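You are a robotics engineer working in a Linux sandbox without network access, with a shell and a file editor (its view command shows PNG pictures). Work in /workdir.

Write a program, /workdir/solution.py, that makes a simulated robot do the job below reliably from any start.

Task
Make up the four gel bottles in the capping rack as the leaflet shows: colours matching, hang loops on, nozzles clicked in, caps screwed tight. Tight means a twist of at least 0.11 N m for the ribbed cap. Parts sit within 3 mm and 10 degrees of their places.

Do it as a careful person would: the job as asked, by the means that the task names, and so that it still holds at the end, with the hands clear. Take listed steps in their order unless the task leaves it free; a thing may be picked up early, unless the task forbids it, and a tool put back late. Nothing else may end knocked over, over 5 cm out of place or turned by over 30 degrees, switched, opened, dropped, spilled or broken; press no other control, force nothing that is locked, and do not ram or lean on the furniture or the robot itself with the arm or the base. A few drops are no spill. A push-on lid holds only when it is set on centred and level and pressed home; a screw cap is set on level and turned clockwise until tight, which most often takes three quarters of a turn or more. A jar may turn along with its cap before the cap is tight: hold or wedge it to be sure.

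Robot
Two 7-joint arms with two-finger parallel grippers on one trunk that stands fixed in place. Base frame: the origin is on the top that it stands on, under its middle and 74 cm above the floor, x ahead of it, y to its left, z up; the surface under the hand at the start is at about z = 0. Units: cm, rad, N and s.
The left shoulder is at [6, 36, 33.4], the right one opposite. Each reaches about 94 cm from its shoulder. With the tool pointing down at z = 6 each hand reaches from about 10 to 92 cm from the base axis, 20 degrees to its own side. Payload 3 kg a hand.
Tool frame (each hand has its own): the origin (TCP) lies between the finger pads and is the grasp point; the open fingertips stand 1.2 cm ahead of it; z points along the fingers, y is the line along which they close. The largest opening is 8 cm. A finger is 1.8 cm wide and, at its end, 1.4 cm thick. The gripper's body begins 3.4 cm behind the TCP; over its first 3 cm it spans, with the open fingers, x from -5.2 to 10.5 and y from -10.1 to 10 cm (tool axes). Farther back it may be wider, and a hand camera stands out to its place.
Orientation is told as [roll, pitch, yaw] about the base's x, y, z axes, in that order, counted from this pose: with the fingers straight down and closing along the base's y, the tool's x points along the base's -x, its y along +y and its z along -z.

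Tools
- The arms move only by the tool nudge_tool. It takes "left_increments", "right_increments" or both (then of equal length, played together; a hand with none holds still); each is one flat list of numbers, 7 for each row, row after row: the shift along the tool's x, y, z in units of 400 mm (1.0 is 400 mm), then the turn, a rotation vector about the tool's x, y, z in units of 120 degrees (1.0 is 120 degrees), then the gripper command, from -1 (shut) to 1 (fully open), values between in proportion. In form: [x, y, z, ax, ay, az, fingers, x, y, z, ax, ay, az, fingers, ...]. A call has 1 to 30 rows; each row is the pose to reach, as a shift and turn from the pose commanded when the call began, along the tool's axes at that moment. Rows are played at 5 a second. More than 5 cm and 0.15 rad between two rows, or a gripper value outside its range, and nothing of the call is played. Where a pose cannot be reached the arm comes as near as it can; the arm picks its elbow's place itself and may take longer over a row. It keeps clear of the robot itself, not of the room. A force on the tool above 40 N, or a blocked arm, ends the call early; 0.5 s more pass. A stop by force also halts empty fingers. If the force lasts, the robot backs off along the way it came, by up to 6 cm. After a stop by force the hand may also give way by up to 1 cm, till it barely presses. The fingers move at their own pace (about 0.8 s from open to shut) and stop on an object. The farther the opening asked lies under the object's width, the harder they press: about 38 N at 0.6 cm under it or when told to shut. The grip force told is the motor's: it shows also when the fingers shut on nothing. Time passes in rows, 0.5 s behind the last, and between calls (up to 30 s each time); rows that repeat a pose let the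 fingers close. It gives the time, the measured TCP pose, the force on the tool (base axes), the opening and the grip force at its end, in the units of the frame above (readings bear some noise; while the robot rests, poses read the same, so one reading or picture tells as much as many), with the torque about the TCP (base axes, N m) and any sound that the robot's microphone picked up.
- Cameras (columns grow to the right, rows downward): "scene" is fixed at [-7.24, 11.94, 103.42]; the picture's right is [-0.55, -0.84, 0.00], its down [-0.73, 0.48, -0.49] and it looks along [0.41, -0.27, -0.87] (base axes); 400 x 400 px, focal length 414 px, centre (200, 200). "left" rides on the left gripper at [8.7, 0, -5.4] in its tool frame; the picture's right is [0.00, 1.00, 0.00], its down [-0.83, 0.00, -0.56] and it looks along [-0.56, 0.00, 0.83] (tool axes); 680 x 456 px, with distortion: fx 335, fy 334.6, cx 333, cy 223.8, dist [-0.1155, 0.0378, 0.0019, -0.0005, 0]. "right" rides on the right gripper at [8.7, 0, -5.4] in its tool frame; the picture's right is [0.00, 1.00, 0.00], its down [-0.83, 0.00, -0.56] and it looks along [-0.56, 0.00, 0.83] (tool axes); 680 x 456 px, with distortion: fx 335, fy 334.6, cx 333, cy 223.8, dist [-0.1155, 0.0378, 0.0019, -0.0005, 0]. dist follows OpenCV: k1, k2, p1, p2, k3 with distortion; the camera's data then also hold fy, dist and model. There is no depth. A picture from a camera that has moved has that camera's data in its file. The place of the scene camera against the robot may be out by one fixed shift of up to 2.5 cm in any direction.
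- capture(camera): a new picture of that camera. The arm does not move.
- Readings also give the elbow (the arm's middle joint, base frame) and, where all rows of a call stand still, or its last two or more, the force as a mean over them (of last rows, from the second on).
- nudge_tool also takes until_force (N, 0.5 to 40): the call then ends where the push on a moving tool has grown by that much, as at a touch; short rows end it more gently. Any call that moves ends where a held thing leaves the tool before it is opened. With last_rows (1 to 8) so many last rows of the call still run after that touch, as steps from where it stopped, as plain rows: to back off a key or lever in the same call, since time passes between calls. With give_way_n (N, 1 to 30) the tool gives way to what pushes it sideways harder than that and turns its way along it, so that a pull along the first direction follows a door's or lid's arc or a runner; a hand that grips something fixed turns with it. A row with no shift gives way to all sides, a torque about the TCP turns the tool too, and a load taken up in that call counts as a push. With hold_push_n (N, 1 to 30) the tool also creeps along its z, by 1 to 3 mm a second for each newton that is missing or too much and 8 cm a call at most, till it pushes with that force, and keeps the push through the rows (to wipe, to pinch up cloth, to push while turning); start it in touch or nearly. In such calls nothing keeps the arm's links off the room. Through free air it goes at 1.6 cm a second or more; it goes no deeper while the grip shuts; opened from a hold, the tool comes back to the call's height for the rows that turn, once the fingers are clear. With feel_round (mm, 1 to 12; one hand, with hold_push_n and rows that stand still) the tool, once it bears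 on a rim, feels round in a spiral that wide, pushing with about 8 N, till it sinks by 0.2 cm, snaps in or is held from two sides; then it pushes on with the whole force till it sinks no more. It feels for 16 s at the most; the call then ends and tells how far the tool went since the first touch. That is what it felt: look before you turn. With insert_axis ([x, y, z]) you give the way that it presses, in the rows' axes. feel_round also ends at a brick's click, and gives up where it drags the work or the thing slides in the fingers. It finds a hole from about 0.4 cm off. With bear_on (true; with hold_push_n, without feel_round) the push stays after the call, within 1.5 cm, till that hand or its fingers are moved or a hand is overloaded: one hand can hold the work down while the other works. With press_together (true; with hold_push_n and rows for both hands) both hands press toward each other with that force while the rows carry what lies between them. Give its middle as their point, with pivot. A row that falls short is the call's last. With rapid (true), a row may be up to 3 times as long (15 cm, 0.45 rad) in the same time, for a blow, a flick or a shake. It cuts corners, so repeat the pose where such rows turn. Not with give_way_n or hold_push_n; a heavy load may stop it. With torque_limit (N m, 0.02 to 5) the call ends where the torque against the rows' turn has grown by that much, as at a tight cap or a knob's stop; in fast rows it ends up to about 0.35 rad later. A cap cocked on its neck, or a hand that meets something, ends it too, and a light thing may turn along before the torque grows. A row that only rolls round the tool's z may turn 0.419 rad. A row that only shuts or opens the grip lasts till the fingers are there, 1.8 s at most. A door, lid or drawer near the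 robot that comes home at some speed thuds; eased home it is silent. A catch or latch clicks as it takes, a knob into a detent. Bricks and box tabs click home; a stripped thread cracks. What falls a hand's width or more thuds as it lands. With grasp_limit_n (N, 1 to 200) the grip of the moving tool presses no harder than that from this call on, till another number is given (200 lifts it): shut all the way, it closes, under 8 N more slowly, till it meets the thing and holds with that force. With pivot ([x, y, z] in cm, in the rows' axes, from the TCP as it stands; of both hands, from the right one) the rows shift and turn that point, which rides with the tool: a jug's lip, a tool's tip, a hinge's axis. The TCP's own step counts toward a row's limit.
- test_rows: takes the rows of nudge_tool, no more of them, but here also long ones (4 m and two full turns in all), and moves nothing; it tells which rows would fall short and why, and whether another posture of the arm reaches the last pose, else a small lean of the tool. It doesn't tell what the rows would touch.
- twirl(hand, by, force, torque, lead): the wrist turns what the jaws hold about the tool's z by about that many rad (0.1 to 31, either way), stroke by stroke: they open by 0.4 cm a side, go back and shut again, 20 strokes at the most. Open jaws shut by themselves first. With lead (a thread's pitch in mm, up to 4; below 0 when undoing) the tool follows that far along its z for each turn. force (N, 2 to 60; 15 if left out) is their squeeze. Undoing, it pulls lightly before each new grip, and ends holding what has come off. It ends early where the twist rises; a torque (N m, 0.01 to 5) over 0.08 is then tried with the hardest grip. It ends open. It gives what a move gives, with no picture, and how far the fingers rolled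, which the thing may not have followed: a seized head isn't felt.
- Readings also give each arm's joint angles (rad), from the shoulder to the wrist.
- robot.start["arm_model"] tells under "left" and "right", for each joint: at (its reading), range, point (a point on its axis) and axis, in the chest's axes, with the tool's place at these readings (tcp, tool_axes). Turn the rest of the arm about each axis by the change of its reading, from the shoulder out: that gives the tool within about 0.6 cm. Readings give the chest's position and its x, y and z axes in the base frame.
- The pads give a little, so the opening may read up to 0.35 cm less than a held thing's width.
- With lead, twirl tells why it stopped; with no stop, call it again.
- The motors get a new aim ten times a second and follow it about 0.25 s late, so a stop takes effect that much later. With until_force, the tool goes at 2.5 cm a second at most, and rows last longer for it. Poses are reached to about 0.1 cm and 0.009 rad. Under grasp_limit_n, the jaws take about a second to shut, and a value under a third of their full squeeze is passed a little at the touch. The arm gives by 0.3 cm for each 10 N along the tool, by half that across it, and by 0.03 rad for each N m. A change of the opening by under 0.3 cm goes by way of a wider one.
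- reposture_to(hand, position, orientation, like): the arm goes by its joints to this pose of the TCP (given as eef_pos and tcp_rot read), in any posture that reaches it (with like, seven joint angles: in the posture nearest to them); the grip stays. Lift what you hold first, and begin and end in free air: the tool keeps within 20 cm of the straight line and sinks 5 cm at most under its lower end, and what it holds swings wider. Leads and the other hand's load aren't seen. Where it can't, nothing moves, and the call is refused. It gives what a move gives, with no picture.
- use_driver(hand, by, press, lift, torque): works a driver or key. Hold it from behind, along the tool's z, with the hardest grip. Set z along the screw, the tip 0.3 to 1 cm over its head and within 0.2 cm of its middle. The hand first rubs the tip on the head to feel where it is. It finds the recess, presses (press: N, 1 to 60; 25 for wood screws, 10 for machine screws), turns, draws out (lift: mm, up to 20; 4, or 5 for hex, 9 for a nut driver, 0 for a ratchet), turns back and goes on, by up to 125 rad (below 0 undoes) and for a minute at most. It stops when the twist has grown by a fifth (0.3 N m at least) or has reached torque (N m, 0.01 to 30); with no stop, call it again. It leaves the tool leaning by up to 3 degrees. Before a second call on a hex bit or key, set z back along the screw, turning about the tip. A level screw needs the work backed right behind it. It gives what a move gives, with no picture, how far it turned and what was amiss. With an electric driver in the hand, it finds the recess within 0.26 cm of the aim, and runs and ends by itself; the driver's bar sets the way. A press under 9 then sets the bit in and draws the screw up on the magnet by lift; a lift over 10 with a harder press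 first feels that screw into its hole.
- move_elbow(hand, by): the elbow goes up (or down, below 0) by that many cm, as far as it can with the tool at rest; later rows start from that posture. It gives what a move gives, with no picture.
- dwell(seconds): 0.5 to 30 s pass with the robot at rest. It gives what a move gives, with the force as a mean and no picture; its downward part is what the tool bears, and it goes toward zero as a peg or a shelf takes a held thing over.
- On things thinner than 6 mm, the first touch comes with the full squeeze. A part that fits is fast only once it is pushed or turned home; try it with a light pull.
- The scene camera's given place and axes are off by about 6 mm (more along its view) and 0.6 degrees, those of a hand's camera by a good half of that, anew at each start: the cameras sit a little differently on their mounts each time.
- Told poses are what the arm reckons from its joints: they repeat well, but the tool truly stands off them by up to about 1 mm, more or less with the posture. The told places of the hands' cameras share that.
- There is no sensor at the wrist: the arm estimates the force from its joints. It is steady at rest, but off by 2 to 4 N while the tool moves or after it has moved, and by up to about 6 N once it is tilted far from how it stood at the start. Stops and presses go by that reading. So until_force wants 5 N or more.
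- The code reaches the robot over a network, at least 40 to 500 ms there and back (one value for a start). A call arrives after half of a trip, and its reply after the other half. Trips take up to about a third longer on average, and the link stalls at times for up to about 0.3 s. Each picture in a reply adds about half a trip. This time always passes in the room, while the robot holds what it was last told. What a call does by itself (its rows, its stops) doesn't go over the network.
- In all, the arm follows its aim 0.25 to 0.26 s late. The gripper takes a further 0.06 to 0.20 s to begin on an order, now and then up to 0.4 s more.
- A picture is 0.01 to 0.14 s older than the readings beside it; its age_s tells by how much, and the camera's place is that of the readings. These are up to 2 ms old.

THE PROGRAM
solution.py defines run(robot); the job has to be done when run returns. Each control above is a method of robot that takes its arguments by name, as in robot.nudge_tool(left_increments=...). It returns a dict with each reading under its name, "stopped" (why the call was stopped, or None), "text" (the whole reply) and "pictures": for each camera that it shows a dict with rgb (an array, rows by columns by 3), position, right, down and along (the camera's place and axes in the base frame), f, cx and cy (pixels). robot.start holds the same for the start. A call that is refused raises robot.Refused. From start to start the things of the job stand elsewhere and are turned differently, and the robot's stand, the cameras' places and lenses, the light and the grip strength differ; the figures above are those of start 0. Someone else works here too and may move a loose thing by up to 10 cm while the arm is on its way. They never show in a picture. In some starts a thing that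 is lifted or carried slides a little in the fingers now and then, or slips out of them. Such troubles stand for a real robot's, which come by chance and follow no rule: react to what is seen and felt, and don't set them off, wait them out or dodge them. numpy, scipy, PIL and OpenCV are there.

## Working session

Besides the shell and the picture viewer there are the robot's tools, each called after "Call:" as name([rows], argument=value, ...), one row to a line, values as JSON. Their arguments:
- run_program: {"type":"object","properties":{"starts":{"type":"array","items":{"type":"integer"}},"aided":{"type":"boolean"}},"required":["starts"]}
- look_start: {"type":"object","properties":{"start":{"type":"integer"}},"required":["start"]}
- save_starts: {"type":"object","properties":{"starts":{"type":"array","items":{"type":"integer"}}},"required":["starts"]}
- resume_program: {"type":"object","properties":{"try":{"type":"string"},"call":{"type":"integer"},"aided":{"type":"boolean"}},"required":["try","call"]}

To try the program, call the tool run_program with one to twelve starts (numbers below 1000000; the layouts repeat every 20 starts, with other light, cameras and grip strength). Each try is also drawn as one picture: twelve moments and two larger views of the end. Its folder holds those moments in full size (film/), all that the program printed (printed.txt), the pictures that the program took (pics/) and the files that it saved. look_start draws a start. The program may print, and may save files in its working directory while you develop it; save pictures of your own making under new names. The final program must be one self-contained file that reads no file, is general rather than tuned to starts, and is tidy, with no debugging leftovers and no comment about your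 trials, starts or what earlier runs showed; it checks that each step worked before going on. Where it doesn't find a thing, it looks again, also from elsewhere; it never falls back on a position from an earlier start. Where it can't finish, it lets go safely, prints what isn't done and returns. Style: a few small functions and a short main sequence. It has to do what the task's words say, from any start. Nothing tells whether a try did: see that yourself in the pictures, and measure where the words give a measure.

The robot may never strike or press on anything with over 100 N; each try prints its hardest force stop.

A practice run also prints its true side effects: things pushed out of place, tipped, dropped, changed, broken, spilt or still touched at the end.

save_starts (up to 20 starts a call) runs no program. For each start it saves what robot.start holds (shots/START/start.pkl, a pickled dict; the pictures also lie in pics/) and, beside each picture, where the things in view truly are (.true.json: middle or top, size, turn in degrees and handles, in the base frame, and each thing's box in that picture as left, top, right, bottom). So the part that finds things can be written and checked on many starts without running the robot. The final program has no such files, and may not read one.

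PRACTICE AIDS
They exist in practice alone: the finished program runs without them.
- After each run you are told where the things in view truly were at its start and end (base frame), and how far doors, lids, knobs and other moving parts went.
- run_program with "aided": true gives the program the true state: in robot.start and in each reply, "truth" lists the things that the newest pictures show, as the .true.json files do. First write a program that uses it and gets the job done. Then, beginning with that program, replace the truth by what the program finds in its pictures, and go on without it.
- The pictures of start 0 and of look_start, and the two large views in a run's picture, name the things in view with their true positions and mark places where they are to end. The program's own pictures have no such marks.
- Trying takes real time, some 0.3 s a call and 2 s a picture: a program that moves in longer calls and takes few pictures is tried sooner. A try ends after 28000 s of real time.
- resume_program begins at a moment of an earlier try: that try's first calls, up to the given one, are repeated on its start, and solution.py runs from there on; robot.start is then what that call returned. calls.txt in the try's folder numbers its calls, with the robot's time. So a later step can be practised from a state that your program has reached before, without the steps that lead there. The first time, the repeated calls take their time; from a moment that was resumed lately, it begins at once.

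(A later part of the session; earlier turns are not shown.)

```bash
cd /workdir; ls; ls tmp src; wc -l src/*.py; cat src/a_shapes.py src/b_vision.py
```

```text
__pycache__
dev.py
devlib.py
devtrace.py
job.py
pics
runs
shots
solution.py
src
src_v1
start0
tmp
src:
a_shapes.py
b_vision.py
c_arm.py
d_bench.py
e_job.py

tmp:
__pycache__
a.png
b.png
build.sh
cal.pkl
chroma.py
collect1.py
data.py
dbg1.py
dbg2.py
dbg3.py
devsol.py
exp.py
fit.py
lay.pkl
layouts.py
lg.sh
m0.png
m1.png
metro.py
mont.py
mount_left.npy
mount_right.npy
o1
o2
ov.py
ov2.py
ov3.py
parts.py
sc.py
st.py
st2.py
st3.py
tl.py
tl2.py
tp.py
tv.py
  126 src/a_shapes.py
  300 src/b_vision.py
  140 src/c_arm.py
  223 src/d_bench.py
  323 src/e_job.py
 1112 total
"""Make up four gel bottles in the capping rack: bottles, hang loops, nozzles, caps.

Lengths are in cm and angles in rad. A pose is a 4 x 4 matrix in the base frame. A part's own
frame has its origin under its middle, z along its axis and x along its longer side.
"""
from copy import copy
from dataclasses import dataclass, field
from functools import cache, partial
from itertools import chain, permutations, product

import cv2
import numpy as np
from scipy.ndimage import gaussian_filter1d
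from scipy.optimize import least_squares
from scipy.spatial.transform import Rotation

PI = np.pi
inv = np.linalg.inv
norm = np.linalg.norm


class Trouble(Exception):
    """A step went wrong; it may be tried again."""


# ---------------------------------------------------------------- poses and shapes

def shift(x=0.0, y=0.0, z=0.0):
    pose = np.eye(4)
    pose[:3, 3] = x, y, z
    return pose


def turn(x=0.0, y=0.0, z=0.0):
    """The pose that turns by a rotation vector."""
    pose = np.eye(4)
    pose[:3, :3] = cv2.Rodrigues(np.array([x, y, z], float))[0]
    return pose


def turn_of(pose):
    return Rotation.from_matrix(pose[:3, :3]).as_rotvec()


def yaw_of(pose):
    return np.arctan2(pose[1, 0], pose[0, 0])


def lean_of(tool):
    """How far the tool leans from straight down, about its closing line; above 0 lifts the camera."""
    return np.arctan2(tool[2, 0], -tool[2, 2])


def at_height(pose, z):
    return shift(z=z - pose[2, 3]) @ pose


def carry(pose, points):
    return points @ pose[:3, :3].T + pose[:3, 3]


def nudged(pose, x=0.0, y=0.0, z=0.0, yaw=0.0):
    """The pose shifted along the base's axes and turned about its own upright."""
    return shift(*pose[:3, 3] + (x, y, z)) @ turn(z=yaw) @ shift(*-pose[:3, 3]) @ pose


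def solid(*levels, x=0.0, squareness=2.0):
    """Points of a convex body with rounded cross-sections (height, half length, half width)."""
    angles = np.arange(32) * PI / 16
    cos, sin = np.cos(angles), np.sin(angles)
    size = (abs(cos) ** squareness + abs(sin) ** squareness) ** (-1 / squareness)
    return np.vstack([np.c_[x + a * cos * size, b * sin * size, np.full(32, z)] for z, a, b in levels])


def lathe(*levels, x=0.0):
    return solid(*[(z, radius, radius) for z, radius in levels], x=x)


def corners(low, high):
    return np.array(list(product(*zip(low, high))), float)


@dataclass(frozen=True, eq=False)
class Kind:
    name: str
    solids: list        # convex bodies that make up the outline
    holes: list         # round holes through a flat part
    height: float
    widths: tuple       # across y and across x, where the fingers hold it
    grip_z: float       # height of the TCP over the part's foot
    entry_z: float      # height of the foot over the table where it first can touch its place
    home_z: float       # the same where it is home
    repeat: float       # it looks the same after this turn; 0 for a round part

    @property
    def points(self):
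        return np.vstack(self.solids)

    @property
    def middle(self):
        return (self.points.min(0) + self.points.max(0)) / 2


BOTTLE = Kind('bottle', [solid((0, 1.72, 1.22), (.2, 1.84, 1.34), (4.7, 1.84, 1.34), (5.1, 1.6, 1.1),
                               squareness=3.6), lathe((5.1, .8), (6.8, .8))],
              [], 6.8, (2.7, 3.7), 4.8, 3.2, 1.4, PI)
LOOP = Kind('hang loop', [lathe((0, 1.24), (.4, 1.24)), lathe((0, .85), (.4, .85), x=1.92)],
            [lathe((.4, .87)), lathe((.4, .5), x=1.92)], .4, (2.45,), 1.1, 8.2, 6.6, 2 * PI)
NOZZLE = Kind('nozzle', [lathe((0, .5), (.2, .57), (.7, .57)), lathe((.6, .75), (1.4, .75)),
                         lathe((1.4, .35), (2, .18))], [], 2.0, (1.5,), 1.95, 8.2, 7.6, 0)
CAP = Kind('cap', [lathe((0, 1.18), (2.85, 1.18), (2.9, 1.12))], [], 2.9, (2.36,), 2.45, 9.6, 7.55, 0)
STEPS = (BOTTLE, LOOP, NOZZLE, CAP)

HUES = {'green': 3.42, 'yellow': -1.44, 'pink': .24, 'purple': 1.29}
WOOD_HUE = -.95
MAT_SIZE, MAT_Z, PEG_Z = (34, 80), .6, 1.4
RACK_SIZE, RACK_Z, POCKETS_Y, PATCH_X = (6.76, 26.92), 3.2, (-9.9, -3.3, 3.3, 9.9), -2.43
TOOL_DOWN = np.diag([-1.0, 1, -1, 1])
CAMERA_AT, CAMERA_LEAN = np.array([8.7, 0, -5.4]), .59


def finger_boxes(gap):
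    """Both fingers at this opening, as (low corner, high corner) in the tool frame."""
    boxes = [((-.9, gap / 2, -.9), (.9, gap / 2 + 1.5, 1.2)), ((-1.1, gap / 2, -3.4), (1.1, gap / 2 + 2.6, -.9))]
    return boxes + [((low[0], -high[1], low[2]), (high[0], -low[1], high[2])) for low, high in boxes]


# ---------------------------------------------------------------- seeing

class View:
    """One picture of a hand camera, with the tool's pose and opening at that moment."""

    def __init__(self, picture, tool, gap, mount):
        self.image = picture['rgb'].astype(np.float32)
        self.lens = np.array([[picture['f'], 0, picture['cx']], [0, picture['fy'], picture['cy']], [0, 0, 1]])
        self.dist = np.array(picture['dist'], float)
        self.told = shift(*picture['position'])
        self.told[:3, :3] = Rotation.from_matrix(np.c_[picture['right'], picture['down'], picture['along']]).as_matrix()
        self.tool = tool
        self.remount(mount)
        self.shown = np.ones(self.image.shape[:2], np.float32)
        self.hide(carry(tool, corners(*box)) for box in finger_boxes(gap))

    def remount(self, mount):
        self.camera = self.told @ shift(*mount[:3]) @ turn(*mount[3:])

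    def project(self, points):
        local = (points - self.camera[:3, 3]) @ self.camera[:3, :3]
        x, y = np.moveaxis(np.clip(local[..., :2] / np.maximum(local[..., 2:], .1), -2.5, 2.5), -1, 0)
        k1, k2, p1, p2, k3 = self.dist
        r2 = x * x + y * y
        radial = 1 + r2 * (k1 + r2 * (k2 + r2 * k3))
        flat = np.stack([x * radial + 2 * p1 * x * y + p2 * (r2 + 2 * x * x),
                         y * radial + p1 * (r2 + 2 * y * y) + 2 * p2 * x * y], -1)
        return flat * np.diag(self.lens)[:2] + self.lens[:2, 2]

    def point_at(self, pixel, z):
        flat = cv2.undistortPoints(np.array([[pixel]], float), self.lens, self.dist).ravel()
        ray = self.camera[:3, :3] @ np.r_[flat, 1]
        return self.camera[:3, 3] + ray * (z - self.camera[2, 3]) / min(ray[2], -.05)

    def sample(self, image, pixels, outside=0):
        return cv2.remap(image, pixels.astype(np.float32), None, cv2.INTER_LINEAR, borderValue=outside)

    def hull(self, points):
        return cv2.convexHull(self.project(points).astype(np.float32))[:, 0]

    def mask(self, outlines):
        mask = np.zeros(self.image.shape[:2], np.uint8)
        for outline in outlines:
            cv2.fillPoly(mask, [np.round(outline).astype(np.int32)], 1)
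        return mask

    def hide(self, bodies):
        """Leave out the pixels in which these convex bodies stand."""
        self.shown = self.shown * (1 - cv2.dilate(self.mask(map(self.hull, bodies)), np.ones((7, 7))))
        return self

    def without(self, bodies):
        return copy(self).hide(bodies)

    def patch(self, pose, size):
        """Mask of a flat rectangle."""
        side = np.linspace(-.5, .5, 40)
        ring = np.vstack([np.c_[side, side * 0 - .5], np.c_[side * 0 + .5, side]])
        return self.mask([self.project(carry(pose, np.c_[np.vstack([ring, -ring]) * size, np.zeros(160)]))]) > 0

    def segment(self, mat):
        """Sort the pixels into the four colours and bare ground, with the mat as the grey reference."""
        smooth = cv2.GaussianBlur(self.image, (0, 0), 1.0)
        logs = np.log(smooth + 4)
        shown = self.shown > 0
        on_mat = self.patch(mat, MAT_SIZE) & shown
        grey = logs[on_mat][::7] if on_mat.sum() > 2000 else logs[::5, ::5].reshape(-1, 3)
        red, green, blue = np.moveaxis(logs - np.median(grey, 0), -1, 0)
        chroma = (red - green - .045) + 1j * (blue - green + .05)
        self.strength, hue = abs(chroma), np.angle(chroma)

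        def tinted(about, within):
            return shown & (self.strength > .1) & (np.cos(hue - about) > np.cos(within))

        wood = tinted(WOOD_HUE, .27) & (self.strength < .4)
        glare = (smooth.max(2) > 248) & ~on_mat
        self.colours = {name: tinted(about, .4) & ~wood & ~glare for name, about in HUES.items()}
        plain = ~np.any(list(self.colours.values()), 0)
        self.ground = wood | (plain & on_mat & (green < .4))
        self.whitish = plain & on_mat & ~wood & (green > .6)
        self.evidences = {}
        return self

    def evidence(self, kind, colour):
        """For each pixel, from 1 (shows such a part) to -1 (can't): bottles are pale, the rest vivid."""
        key = kind is BOTTLE, colour
        if key not in self.evidences:
            if kind is BOTTLE:
                tint = self.colours[colour] * np.clip((.42 - self.strength) / .1, -.5, 1) + .4 * self.whitish
            else:
                tint = self.colours[colour] * np.clip((self.strength - .17) / .1, -.3, 1) - .4 * self.whitish
            self.evidences[key] = (tint - self.ground).astype(np.float32)
        return self.evidences[key]

    def seek_edges(self, pixels, normals, reach):
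        """The strongest edge within reach along each normal, and a weight for it."""
        steps = np.arange(-reach - 2, reach + 2.01, .5)
        lines = pixels[:, None] + steps[:, None] * normals[:, None]
        along = normals[:, None, ::-1] * (1, -1)
        profile = sum(self.sample(self.image, lines + k * along) for k in (-1.3, 0, 1.3)) / 3
        slope = norm(gaussian_filter1d(profile, 1.7, axis=1, order=1), axis=2)
        best = 2 + (slope * np.exp(-.5 * (steps / reach) ** 2))[:, 2:-2].argmax(1)
        rows = np.arange(len(best))[:, None]
        for _ in range(2):
            best = np.clip(best - 1 + slope[rows, best[:, None] + (-1, 0, 1)].argmax(1), 1, len(steps) - 2)
        before, peak, after = slope[rows, best[:, None] + (-1, 0, 1)].T
        offset = steps[best] + .25 * np.clip((after - before) / (2 * peak - before - after + 1e-9), -2, 2)
        weight = np.minimum(peak / 3, 1) * (self.sample(self.shown, lines).min(1) > .5)
        return pixels + offset[:, None] * normals, weight


def fit_edges(views, edges_of, pose_of, start, prior, reaches):
    """Move a model until its edges lie on those in the pictures.

    pose_of(values) gives the model's pose, edges_of(view, pose) its edge points with their normals
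    in the picture, and prior(values) further residuals. Returns the values and the share of edge
    points that fit.
    """
    values = np.array(start, float)
    for reach in reaches:
        pose, found = pose_of(values), []
        for view in views:
            points, normals = edges_of(view, pose)
            found.append((view, points, normals, *view.seek_edges(view.project(carry(pose, points)), normals, reach)))

        def misses(trial):
            moved = pose_of(trial)
            return np.concatenate([((view.project(carry(moved, points)) - edges) * normals).sum(1) * weight
                                   for view, points, normals, edges, weight in found])

        values = least_squares(lambda trial: np.r_[misses(trial), prior(trial)], values,
                               loss='cauchy', f_scale=max(.5, reach / 4), max_nfev=25).x
    weights = np.concatenate([entry[-1] for entry in found])
    return values, (weights * (abs(misses(values)) < weights)).sum() / (weights.sum() + 10)


def rack_edges(view, pose):
    """The edges on the rack's top: its rim, the pockets and the colour patches."""
    outlines = [(0, 0, RACK_SIZE[0] / 2, RACK_SIZE[1] / 2, .4, 12, 40)]
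    for y in POCKETS_Y:
        outlines += [(0, y, 1.42, 1.92, .8, 4, 6), (PATCH_X, y, .555, 1.4, .25, 3, 6)]
    edges = []
    for (x, y, half_x, half_y, corner, count_x, count_y), side in product(outlines, (1, -1)):
        edges += [(x + side * half_x, y + u * (half_y - corner), 0, 0, 1, 0) for u in np.linspace(-1, 1, count_y)]
        edges += [(x + u * (half_x - corner), y + side * half_y, 0, 1, 0, 0) for u in np.linspace(-1, 1, count_x)]
    points, tangents = np.hsplit(np.array(edges), 2)
    along = view.project(carry(pose, points + .01 * tangents)) - view.project(carry(pose, points))
    return points, along[:, ::-1] * (-1, 1) / (norm(along, axis=1, keepdims=True) + 1e-9)


def part_edges(kind, view, pose):
    """Points of a part's outline as this view sees it."""
    hulls = [view.hull(carry(pose, body)) for body in kind.solids]
    edges = []
    for body, own in zip(kind.solids, hulls):
        pixels = view.project(carry(pose, body)).astype(np.float32)
        order = cv2.convexHull(pixels, returnPoints=False).ravel()
        for a, b in zip(order, np.roll(order, -1)):
            side = pixels[b] - pixels[a]
            count = max(1, int(norm(side) / 2.5))
            for u in (np.arange(count) + .5) / count:
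                pixel = (pixels[a] + u * side).tolist()
                if all(hull is own or cv2.pointPolygonTest(hull, pixel, True) < -.5 for hull in hulls):
                    edges.append(np.r_[body[a] + u * (body[b] - body[a]), side[::-1] * (1, -1) / (norm(side) + 1e-9)])
    return np.hsplit(np.array(edges), [3])


def find_rectangle(views, size, z, contrast, yaws):
    """Pose of a bright (contrast 1) or dark (-1) rectangle lying at height z."""
    cell = .25
    grid = np.stack(np.meshgrid(np.arange(0, 70, cell), np.arange(-70, 70, cell), z, indexing='ij'), -1)[:, :, 0]
    seen = [view.sample(view.shown, view.project(grid)) for view in views]
    logs = [view.sample(np.log(view.image.mean(2) + 4), view.project(grid)) for view in views]
    weight = (sum(seen) > .99).astype(np.float32)
    mosaic = sum(a * b for a, b in zip(seen, logs)) / np.maximum(sum(seen), .5) * weight
    half = int(max(size) / 2 / cell) + 12
    offsets = np.stack(np.meshgrid(*[np.arange(-half, half + 1) * cell] * 2, indexing='ij'), -1)

    def mean_over(area):
        total, count = (cv2.filter2D(layer, -1, area.astype(np.float32), borderType=cv2.BORDER_CONSTANT)
                        for layer in (mosaic, weight))
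        return total / np.maximum(count, 1), np.clip(count / area.sum(), 0, 1)

    best = (-np.inf, None)
    for yaw in yaws:
        beyond = (abs(offsets @ turn(z=yaw)[:2, :2]) - np.divide(size, 2)).max(2)
        (inner, share), (outer, _) = mean_over((beyond <= 0) & (beyond > -1.5)), mean_over((beyond > 0) & (beyond < 1.5))
        score = contrast * (inner - outer) * share ** .5
        if score.max() > best[0]:
            best = score.max(), shift(*grid.reshape(-1, 3)[score.argmax()]) @ turn(z=yaw)
    return best[1] if best[0] > .4 else None


def fit_rack(views, rack, reaches=(5, 3, 2)):
    def pose_of(values):
        return nudged(rack, *values)

    values, share = fit_edges(views, rack_edges, pose_of, np.zeros(4), lambda values: values * (2, 2, 5, 50), reaches)
    return pose_of(values), share


def fit_mount(views, rack):
    """How the camera truly sits on the hand, from views of the rack taken from several sides."""
    def pose_of(values):
        for view in views:
            view.remount(values[3:])
        return nudged(rack, values[0], values[1], 0, values[2])

    values, share = fit_edges(views, rack_edges, pose_of, np.zeros(9),
                              lambda values: values[3:] * np.repeat([2, 100], 3), (14, 9, 6, 4, 3, 2, 2))
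    return pose_of(values), values[3:], share


def agreement(view, kind, colour, pose):
    """From 1 where the view shows just this part in this pose, over 0 (can't tell), to -1."""
    hulls = [view.hull(carry(pose, body)) for body in kind.solids]
    rim = 2 + int(.3 * view.lens[0, 0] / norm(pose[:3, 3] - view.camera[:3, 3]))
    low = np.maximum(np.vstack(hulls).min(0).astype(int) - rim, 0)
    high = np.minimum(np.vstack(hulls).max(0).astype(int) + rim + 2, view.image.shape[1::-1])
    if min(high - low) < 3:
        return 0.0
    inside = np.zeros((high - low)[::-1], np.uint8)
    holes = [view.hull(carry(pose, hole)) for hole in kind.holes]
    for value, outlines in ((1, hulls), (0, holes)):
        for outline in outlines:
            cv2.fillConvexPoly(inside, ((outline - low) * 16).astype(np.int32), value, shift=4)
    around = cv2.dilate(inside, np.ones((3, 3)), iterations=rim) > inside
    inside = inside > 0
    evidence = view.evidence(kind, colour)[low[1]:high[1], low[0]:high[0]]
    area = max(inside.sum(), max(map(cv2.contourArea, hulls)) * .7, 1)
    return evidence[inside].sum() / area - .7 * np.maximum(evidence[around], 0).sum() / max(around.sum(), 1)


def blob_centres(view, kind, colour):
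    mask = ((view.evidence(kind, colour) > .5) & view.colours[colour]).astype(np.uint8)
    mask = cv2.morphologyEx(cv2.morphologyEx(mask, cv2.MORPH_OPEN, np.ones((3, 3))), cv2.MORPH_CLOSE, np.ones((5, 5)))
    _, _, stats, centres = cv2.connectedComponentsWithStats(mask)
    return centres[1:][stats[1:, cv2.CC_STAT_AREA] > (100 if kind is BOTTLE else 30)]


def locate(views, kind, colour, rests, allowed):
    """The pose in which the views best agree with the part, and their summed agreement."""
    def score(pose):
        values = np.array([agreement(view, kind, colour, pose) for view in views])
        return values @ abs(values) if allowed(pose) else -9

    def climb(value, pose):
        for step in (.5, .25, .1):
            moves = [sign * np.array(move) for sign in (1, -1) for move in
                     [(step, 0, 0, 0), (0, step, 0, 0), (0, 0, 0, step * .7)][:3 if turns(pose) else 2]]
            for _ in range(5):
                better = max(((score(trial), trial) for trial in (nudged(pose, *move) for move in moves)), key=first)
                if better[0] <= value:
                    break
                value, pose = better
        return value, pose

    def turns(pose):
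        return kind.repeat or pose[2, 2] < .5

    def first(pair):
        return pair[0]

    starts = []
    for view, rest in product(views, rests):
        span = kind.repeat if rest[2, 2] > .5 else 2 * PI
        for pixel in blob_centres(view, kind, colour):
            centre = view.point_at(pixel, carry(rest, kind.middle)[2])
            poses = [turn(z=yaw) @ rest for yaw in np.arange(0, span + .01 * (span == 0), PI / 4)]
            poses = [shift(*centre - carry(pose, kind.middle)) @ pose for pose in poses]
            starts.append(max(((agreement(view, kind, colour, pose), pose) for pose in poses if allowed(pose)),
                              key=first, default=(-9, None)))
    starts = [(score(pose), pose) for value, pose in starts if value > -.1]
    value, pose = max((climb(*start) for start in sorted(starts, key=first)[-4:]), key=first, default=(-9, None))
    return pose, value


def refine(view, kind, pose):
    """Fit the outline of a part that rests on something level; returns its pose and the share that fits."""
    def pose_of(values):
        return nudged(pose, values[0], values[1], 0, values[2])

    turns = kind.repeat or pose[2, 2] < .5
    values, share = fit_edges([view], partial(part_edges, kind), pose_of, np.zeros(3),
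                              lambda values: values * (1, 1, 1 if turns else 1000), (8, 5, 3, 2.5))
    return pose_of(values), share


def fit_held(view, kind, pose):
    """Fit the outline of a held part, which may have slid down and turned between the pads."""
    pads = carry(view.tool, np.array([0, 0, .6]))

    def pose_of(values):
        swivel = turn(*view.tool[:3, :3] @ values[2:])
        return shift(*pads + values[1] * view.tool[:3, 1]) @ swivel @ shift(*-pads) @ shift(z=-values[0]) @ pose

    values, share = fit_edges([view], partial(part_edges, kind), pose_of, np.zeros(5),
                              lambda values: values * (2, 5, 10, 10, 10 if kind is LOOP else 1000), (14, 9, 5, 3, 2.5))
    return pose_of(values), share, values
```

```bash
cd /workdir; cat src/c_arm.py src/d_bench.py
```

```text
# ---------------------------------------------------------------- the arms

GRIP_FORCE = 24
HAND_BOXES = [((-2.5, -10.1, -11), (2.5, 10.1, -3.4)), ((-5.2, -1.7, -9), (0, 1.7, -4.3)),
              ((7, -1.8, -8.5), (10.6, 1.8, -3.6)), ((0, -2, -11), (10.6, 2, -6))]


class Arm:
    """One arm: its kinematics, its last readings and its plain moves."""

    def __init__(self, robot, side):
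        self.robot, self.side, self.sign = robot, side, 1 if side == 'left' else -1
        model, chest = robot.start['arm_model'][side], shift(*robot.start['chest position'])
        chest[:3, :3] = np.transpose(robot.start['chest axes'])
        self.zero, self.limits = np.array(model['at']), np.array(model['range'])
        self.pivots = carry(chest, np.array(model['point']))
        self.axes = np.array(model['axis']) @ chest[:3, :3].T
        self.axes /= norm(self.axes, axis=1, keepdims=True)
        self.tip = chest @ shift(*model['tcp'])
        self.tip[:3, :3] = Rotation.from_matrix(chest[:3, :3] @ np.transpose(model['tool_axes'])).as_matrix()
        self.mount = np.zeros(6)    # correction of the camera's told pose
        self.rack = None            # the rack's pose as this arm reckons it
        self.load = None            # points of the held part, in the tool frame
        self.fingers = 1.0
        self.note(robot.start)
        self.aim = self.tool

    def forward(self, joints):
        """The tool's pose, and a point on each joint's axis with its direction."""
        turns = Rotation.from_rotvec(self.axes * (joints - self.zero)[:, None]).as_matrix()
        pose, pivots, axes = np.eye(4), [], []
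        for pivot, axis, rotation in zip(self.pivots, self.axes, turns):
            pivots.append(carry(pose, pivot))
            axes.append(pose[:3, :3] @ axis)
            pose[:3, 3] += pose[:3, :3] @ (pivot - rotation @ pivot)
            pose[:3, :3] = pose[:3, :3] @ rotation
        return pose @ self.tip, np.array(pivots), np.array(axes)

    def solve(self, tool, near=None):
        """Joint angles for a pose, elbow up and well inside their ranges, or None."""
        out = carry(tool, np.array([0, 0, -20.6])) - self.pivots[1]
        if not 22 < norm(out) < 83:
            return None
        bearing = np.arctan2(out[1], out[0])
        roll = self.sign * (np.arctan2(-tool[0, 1], tool[1, 1]) - bearing)
        middle = self.limits[6].mean()
        roll = (roll - middle + PI) % (2 * PI) + middle - PI
        joints = np.array([-self.sign * bearing, .3, 0, 2.1, 0, .8, roll] if near is None else near)
        for _ in range(20):
            pose, pivots, axes = self.forward(joints)
            error = np.r_[(tool - pose)[:3, 3] / 40, cv2.Rodrigues((tool @ inv(pose))[:3, :3])[0].ravel()]
            if norm(error) < 5e-4:
                inside = np.all(abs(joints - self.limits.mean(1)) < np.ptp(self.limits, axis=1) / 2 - .06)
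                return joints if inside and joints[3] > .6 and joints[5] > .25 and abs(joints[4]) < 1.5 else None
            jacobian = np.vstack([np.cross(axes, pose[:3, 3] - pivots).T / 40, axes.T]) * (1, 1, 0, 1, 1, 1, 1)
            step = jacobian.T @ np.linalg.solve(jacobian @ jacobian.T + 1e-4 * np.eye(6), error)
            joints = joints + step * min(1, .6 / abs(step).max())
        return None

    def links(self, joints):
        """The tool's pose, and spheres (x, y, z, radius) round the links from the elbow on."""
        tool, pivots, axes = self.forward(joints)
        elbow, wrist, inward = pivots[3], pivots[5], -self.sign * axes[5]
        return tool, np.array([[*centre, radius] for centre, radius in [
            (elbow + 4.5 * axes[3], 7.5), (elbow - 4.5 * axes[3], 7.5), (pivots[2], 7),
            (.7 * elbow + .3 * wrist, 7), (.35 * elbow + .65 * wrist + 6 * inward, 6.5),
            (wrist + 7 * inward, 6.5), (wrist, 6.5),
            (carry(tool, np.array([0, 0, -22])), 5.8), (carry(tool, np.array([0, 0, -14])), 5.3)]])

    def column(self):
        """Spheres round the upright foot of the arm."""
        return np.array([[*self.pivots[1][:2], z, 7.5] for z in range(0, 36, 5)])

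    def body(self):
        """Spheres round the whole arm as it stands, for the other one to keep clear of."""
        tool, pivots, axes = self.forward(self.joints)
        upper = [[*pivots[1] + side * 5.5 * axes[1], 7.5] for side in (1, -1)] + [[*pivots[1:3].mean(0), 7.5]]
        hand = carry(tool, np.vstack([corners(*box) for box in HAND_BOXES + finger_boxes(self.gap)]))
        return np.vstack([self.column(), upper, self.links(self.joints)[1], np.c_[hand, np.full(len(hand), 2)]])

    def note(self, reply):
        self.reply = reply
        self.joints = np.array(reply[self.side + '_joint angles'], float)
        self.gap = reply[self.side + '_finger_gap']
        self.tool = shift(*reply[self.side + '_eef_pos'])
        self.tool[:3, :3] = Rotation.from_euler('xyz', reply[self.side + '_tcp_rot']).as_matrix() @ TOOL_DOWN[:3, :3]

    def call(self, control, **arguments):
        """Use one of the robot's controls; returns why it stopped early, or ''."""
        try:
            self.note(getattr(self.robot, control)(**arguments))
        except self.robot.Refused as refusal:
            raise Trouble(f'the {self.side} arm refused a move: {refusal}') from None
        return self.reply['stopped'] or ''

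    def swing(self, tool, joints):
        """Go to a pose by the joints, through free air."""
        angles = Rotation.from_matrix((tool @ TOOL_DOWN)[:3, :3]).as_euler('xyz')
        stopped = self.call('reposture_to', hand=self.side, position=tool[:3, 3].tolist(),
                            orientation=angles.tolist(), like=joints.tolist())
        self.aim = self.tool if stopped else tool
        if stopped:
            raise Trouble(stopped)

    def move(self, tool, step=2.5, turn_step=.12, rest=0, **stops):
        """Go straight to a pose; returns whether one of the asked stops ended the move."""
        def way_to(pose):
            return np.r_[(inv(self.aim) @ pose)[:3, 3] / 40, turn_of(inv(self.aim) @ pose) / np.radians(120)]

        way = way_to(tool)
        count = np.ceil(max(norm(way[:3]) * 40 / step, norm(way[3:]) * np.radians(120) / turn_step))
        count = int(np.clip(count, 1, 30 - rest))
        rows = [[*way * min(k / count, 1), self.fingers] for k in range(1, count + rest + 1)]
        stopped = self.call('nudge_tool', **{self.side + '_increments': np.ravel(rows).tolist()}, **stops)
        if 'line' in stopped:
            done = way * (way_to(self.tool) @ way) / (way @ way + 1e-12)
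            self.aim = self.aim @ shift(*done[:3] * 40) @ turn(*done[3:] * np.radians(120))
        else:
            self.aim = self.tool if stopped else tool
        if stopped and not (stops and 'asked' in stopped):
            raise Trouble(stopped)
        return bool(stopped)

    def rise_to(self, z):
        if z > self.tool[2, 3] + .1:
            self.move(nudged(self.aim, z=z - self.aim[2, 3]))

    def open(self, gap):
        self.fingers, self.load = min(gap / 4 - 1, 1), None
        if abs(self.gap - gap) > .2:
            self.move(self.aim, rest=1)

    def shut(self):
        self.fingers = -1.0
        self.move(self.aim, rest=1, grasp_limit_n=GRIP_FORCE)

    def look(self):
        return View(self.robot.capture(camera=self.side)['pictures'][self.side], self.tool, self.gap, self.mount)


# ---------------------------------------------------------------- the bench and the planning

LEAST_CLEARANCE = .25
FINGER_PLAY = 1.1
HOVER_Z = 12
HOOK_TILT = .4
HOME_YAWS = {BOTTLE: (PI / 2, -PI / 2), LOOP: (.035,)}    # the loop turns back a little with its cap


@dataclass(eq=False)
class Part:
    kind: Kind
    colour: str
    pose: np.ndarray = None     # None while it is held or not found
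    done: bool = False
    failures: list = field(default_factory=list)    # plans that went wrong

    def __str__(self):
        return f'{self.colour} {self.kind.name}'

    def bodies(self):
        return [carry(self.pose, body) for body in self.kind.solids]


@dataclass
class Plan:
    part: Part
    arm: Arm
    grasp: np.ndarray           # the tool's pose in the part's frame
    width: float
    cost: float
    homing: bool                # the part goes home, not just to a better place on the mat
    goal: np.ndarray = None
    tilt: float = 0.0           # further lean of the tool that the work at the goal needs


def box_distance(boxes, pose, spheres):
    """Least distance from boxes, given in the frame of a pose, to spheres."""
    centres = carry(inv(pose), spheres[:, :3])
    near = norm(centres, axis=1) < 22 + spheres[:, 3]
    low, high = np.array(boxes).transpose(1, 0, 2)[:, :, None]
    beyond = np.maximum(np.maximum(low - centres[near], centres[near] - high), 0)
    return (norm(beyond, axis=2) - spheres[near, 3]).min(initial=9)


class Bench:
    """What is known of the work place, and moves that keep clear of it."""

    def __init__(self, robot):
        self.arms = Arm(robot, 'right'), Arm(robot, 'left')
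        self.parts = [Part(kind, colour) for kind in STEPS for colour in HUES]
        self.mat = None
        self.pockets = {}       # colour: y along the rack
        self.pegs = []
        self.active = self.arms[0]

    def other(self, arm):
        return self.arms[arm is self.arms[0]]

    def obstacles(self, arm, ignore=()):
        """Spheres for the robot's other members, and points for all that stands on the mat."""
        points = [body[::2] for part in self.parts if part.pose is not None and part not in ignore
                  for body in part.bodies()]
        points += [carry(peg, lathe((0, 1.1), (.8, .7))[::4]) for peg in self.pegs
                   if all(part.pose is None or norm((part.pose - peg)[:2, 3]) > 1 for part in ignore)]
        rack = arm.rack if arm.rack is not None else self.other(arm).rack
        if rack is not None:
            grid = product(np.linspace(-.5, .5, 8) * RACK_SIZE[0], np.linspace(-.5, .5, 36) * RACK_SIZE[1], [0])
            points.append(carry(rack, np.array(list(grid))))
        points = np.vstack(points + [np.zeros((0, 3))])
        trunk = [(0, 0, 2, 5.3), (3.5, 0, 10, 3.5)] + [(0, 0, z, 2.5) for z in range(8, 100, 4)]
        members = np.vstack([trunk, arm.column(), self.other(arm).body()]) + (0, 0, 0, .7)
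        return np.vstack([members, np.c_[points, np.zeros(len(points))]])

    def room_distance(self, points):
        """Distance to the side wall, the back wall, the leaflet that leans on it and the shelf above."""
        x, y, z = (points - ((30.9, -6.6, 0) if self.mat is None else (*self.mat[:2, 3], 0))).T
        return np.min([59.5 - y, 37.5 - x, .58 * z - .815 * (x - 18.2),
                       np.hypot(np.maximum(15 - x, 0), np.maximum(73 - z, 0))], 0)

    def hand_clearance(self, tool, gap, obstacles, load=None):
        boxes = HAND_BOXES + finger_boxes(gap) + ([] if load is None else [(load.min(0), load.max(0))])
        outer = carry(tool, np.vstack([corners(*box) for box in HAND_BOXES]))
        return min(box_distance(boxes, tool, obstacles), self.room_distance(outer).min(), outer[:, 2].min() - MAT_Z)

    def link_clearance(self, spheres, obstacles):
        apart = norm(spheres[:, None, :3] - obstacles[:, :3], axis=2) - spheres[:, 3:] - obstacles[:, 3]
        return min(apart.min(), (self.room_distance(spheres[:, :3]) - spheres[:, 3]).min() - 1)

    def reaches(self, arm, tool, obstacles):
        """Whether the arm can come straight down to this pose from the hover height."""
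        joints = None
        for z in np.linspace(0, max(HOVER_Z + 4 - tool[2, 3], 0), 3):
            joints = arm.solve(nudged(tool, z=z), joints)
            if joints is None or self.link_clearance(arm.links(joints)[1], obstacles) < 0:
                return False
        return True

    def travel(self, arm, tool):
        """Take an arm to a pose in free air, by way of other points if need be."""
        obstacles = self.obstacles(arm)
        hubs = [shift(x, y * arm.sign, z) @ TOOL_DOWN for x, y, z in ((44, 31, 32), (41, 10, 25), (35, -8, 22))]
        poses = [arm.tool, tool, nudged(arm.tool, z=5 * (arm.tool[2, 3] < 30)), nudged(tool, z=5), nudged(tool, 5, 0, 3)] + hubs
        postures = [arm.joints] + [arm.solve(pose) for pose in poses[1:]]

        def clearance(joints):
            pose, spheres = arm.links(joints)
            return min(self.hand_clearance(pose, arm.gap, obstacles, arm.load), self.link_clearance(spheres, obstacles))

        @cache
        def clear(a, b):
            if postures[a] is None or postures[b] is None:
                return False
            least = min([.8] + [clearance(postures[end]) - .15 for end in {a, b} & {0, 1}])
            count = 2 + int(max(abs(postures[b] - postures[a]) * (35, 35, 20, 25, 10, 10, 6)))
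            return (a == 0 or least > -1) and all(
                clearance(joints) >= least for joints in np.linspace(postures[a], postures[b], count))

        for via in chain(*(permutations(range(2, len(poses)), count) for count in range(4))):
            if postures[1] is not None and clearance(postures[1]) > -1 and all(map(clear, (0, *via), (*via, 1))):
                for stop in (*via, 1):
                    arm.swing(poses[stop], postures[stop])
                return
        raise Trouble(f'the {arm.side} arm has no clear way to {tool[:3, 3].round(1)}')

    def parking(self, arm):
        return shift(32, 35 * arm.sign, 53) @ turn(z=-arm.sign * PI / 2) @ TOOL_DOWN

    def park(self, arm):
        if norm((arm.tool - self.parking(arm))[:3, 3]) > 2:
            self.travel(arm, self.parking(arm))

    def engage(self, arm):
        """One arm works at a time; the other waits out of the way."""
        self.park(self.other(arm))
        self.active = arm
        return arm

    def obstacles_when_engaged(self, arm, ignore):
        other = self.other(arm)
        joints, other.joints = other.joints, other.solve(self.parking(other))
        obstacles = self.obstacles(arm, ignore)
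        other.joints = joints
        return obstacles

    def descent_clearance(self, tool, width, obstacles):
        return min(self.hand_clearance(nudged(tool, z=z), width + FINGER_PLAY, obstacles) for z in (0, 2.5, 5, 9))

    def grasps(self, part):
        """Ways to hold a part that stands upright, as (cost, grasp, width)."""
        kind = part.kind
        if kind is BOTTLE:
            sides = [(k * PI / 2, kind.widths[k % 2], 2.5 * (k % 2)) for k in range(4)]
        elif kind is LOOP:
            sides = [(k * PI + off, kind.widths[0], 3 * abs(off)) for k in (0, 1) for off in np.arange(-3, 4) * .15]
        else:
            sides = [(k * PI / 12, kind.widths[0], 0) for k in range(24)]
        for (yaw, width, cost), lean in product(sides, (0, .15, -.15, .3, -.3, .45, -.45, .6, .75)):
            z = kind.grip_z + 1.2 * (np.cos(lean) - 1) + .6 * abs(np.sin(lean))
            yield cost + 12 * abs(lean), turn(z=yaw) @ shift(z=z) @ turn(y=lean) @ TOOL_DOWN, width

    def homes(self, part, arm, grasp):
        """The poses that a part may have at home, each with a tilt of the tool."""
        place = arm.rack @ shift(0, self.pockets[part.colour], part.kind.home_z - RACK_Z)
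        yaws = np.array([0, 6, 1, 5, 7, 11, 2, 4, 8, 10, 3, 9]) * PI / 6 - yaw_of(grasp)
        tilts = {LOOP: sorted((-HOOK_TILT, HOOK_TILT), key=lambda tilt: abs(lean_of(grasp) + tilt + .05)),
                 CAP: [-lean_of(grasp)]}.get(part.kind, [0])
        return [(place @ turn(z=yaw), tilt) for yaw, tilt in product(HOME_YAWS.get(part.kind, yaws), tilts)]

    def free_places(self, part):
        """Poses on the mat with room around them, where both arms reach well."""
        places = np.array(list(product(np.arange(-12, 13, 3), np.arange(-30, 31, 3)))) + self.mat[:2, 3]
        room = norm(places[:, None] - self.obstacles(self.active, [part])[:, :2], axis=2).min(1)
        order = np.argsort(norm(places - (42, 0), axis=1) / 10 - np.minimum(room, 8))
        return [(shift(*place, MAT_Z) @ turn(z=k * PI / 4), 0) for place in places[order[:6]] for k in range(8)]

    def find_goal(self, plan, goals, obstacles):
        """Give the plan the first of these goals that its grasp suits; returns whether there is one."""
        for goal, tilt in goals:
            tools = [goal @ plan.grasp] + [nudged(goal, z=1) @ plan.grasp @ turn(y=tilt)] * bool(tilt)
            if all(self.descent_clearance(tool, plan.width, obstacles) > LEAST_CLEARANCE and
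                   self.reaches(plan.arm, tool, obstacles) for tool in tools):
                plan.goal, plan.tilt = goal, tilt
                return True
        return False

    def plan(self, part, homing):
        """The best arm and grasp that both pick the part up and bring it to a goal, or None."""
        stack = [other for other in self.parts if other.colour == part.colour and other.done and homing]
        plans, around = [], {}
        for arm in self.arms:
            around[arm] = [self.obstacles_when_engaged(arm, [part] + more) for more in ([], stack)]
            reach = norm(part.pose[:2, 3] - arm.pivots[1, :2])
            for cost, grasp, width in self.grasps(part):
                cost += (arm is not self.active) + max(reach - 66, 0) / 4
                cost += sum(1 + 3 * (norm((failed.grasp - grasp)[:3, :3]) < .5)
                            for failed in part.failures if failed.arm is arm)
                plans.append(Plan(part, arm, grasp, width, cost, homing))
        best, places = None, [] if homing else self.free_places(part)
        for plan in sorted(plans, key=lambda plan: plan.cost):
            if best and plan.cost >= best.cost:
                break
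            tool, (at_start, at_goal) = part.pose @ plan.grasp, around[plan.arm]
            room = self.descent_clearance(tool, plan.width, at_start)
            plan.cost += 5 * max(1 - room, 0)
            if room > LEAST_CLEARANCE and not (best and plan.cost >= best.cost) and \
                    self.reaches(plan.arm, tool, at_start) and \
                    self.find_goal(plan, places or self.homes(part, plan.arm, plan.grasp), at_goal):
                best = plan
        return best

    def choose(self, parts):
        """The easiest part to bring home; failing that, one to move to a better place or out of the way."""
        loose = [part for part in self.parts if part.pose is not None and not part.done]
        parts = [part for part in parts if part in loose]
        near = [[other for other in loose if other not in parts and
                 any(norm((other.pose - part.pose)[:2, 3]) < reach for part in parts)] for reach in (5, 12)]
        for group, homing in ((parts, True), (parts, False), (near[0], False), (near[1], False)):
            plans = list(filter(None, (self.plan(part, homing) for part in group)))
            if plans:
                return min(plans, key=lambda plan: plan.cost)
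        raise Trouble('no part of this step can be reached')
```

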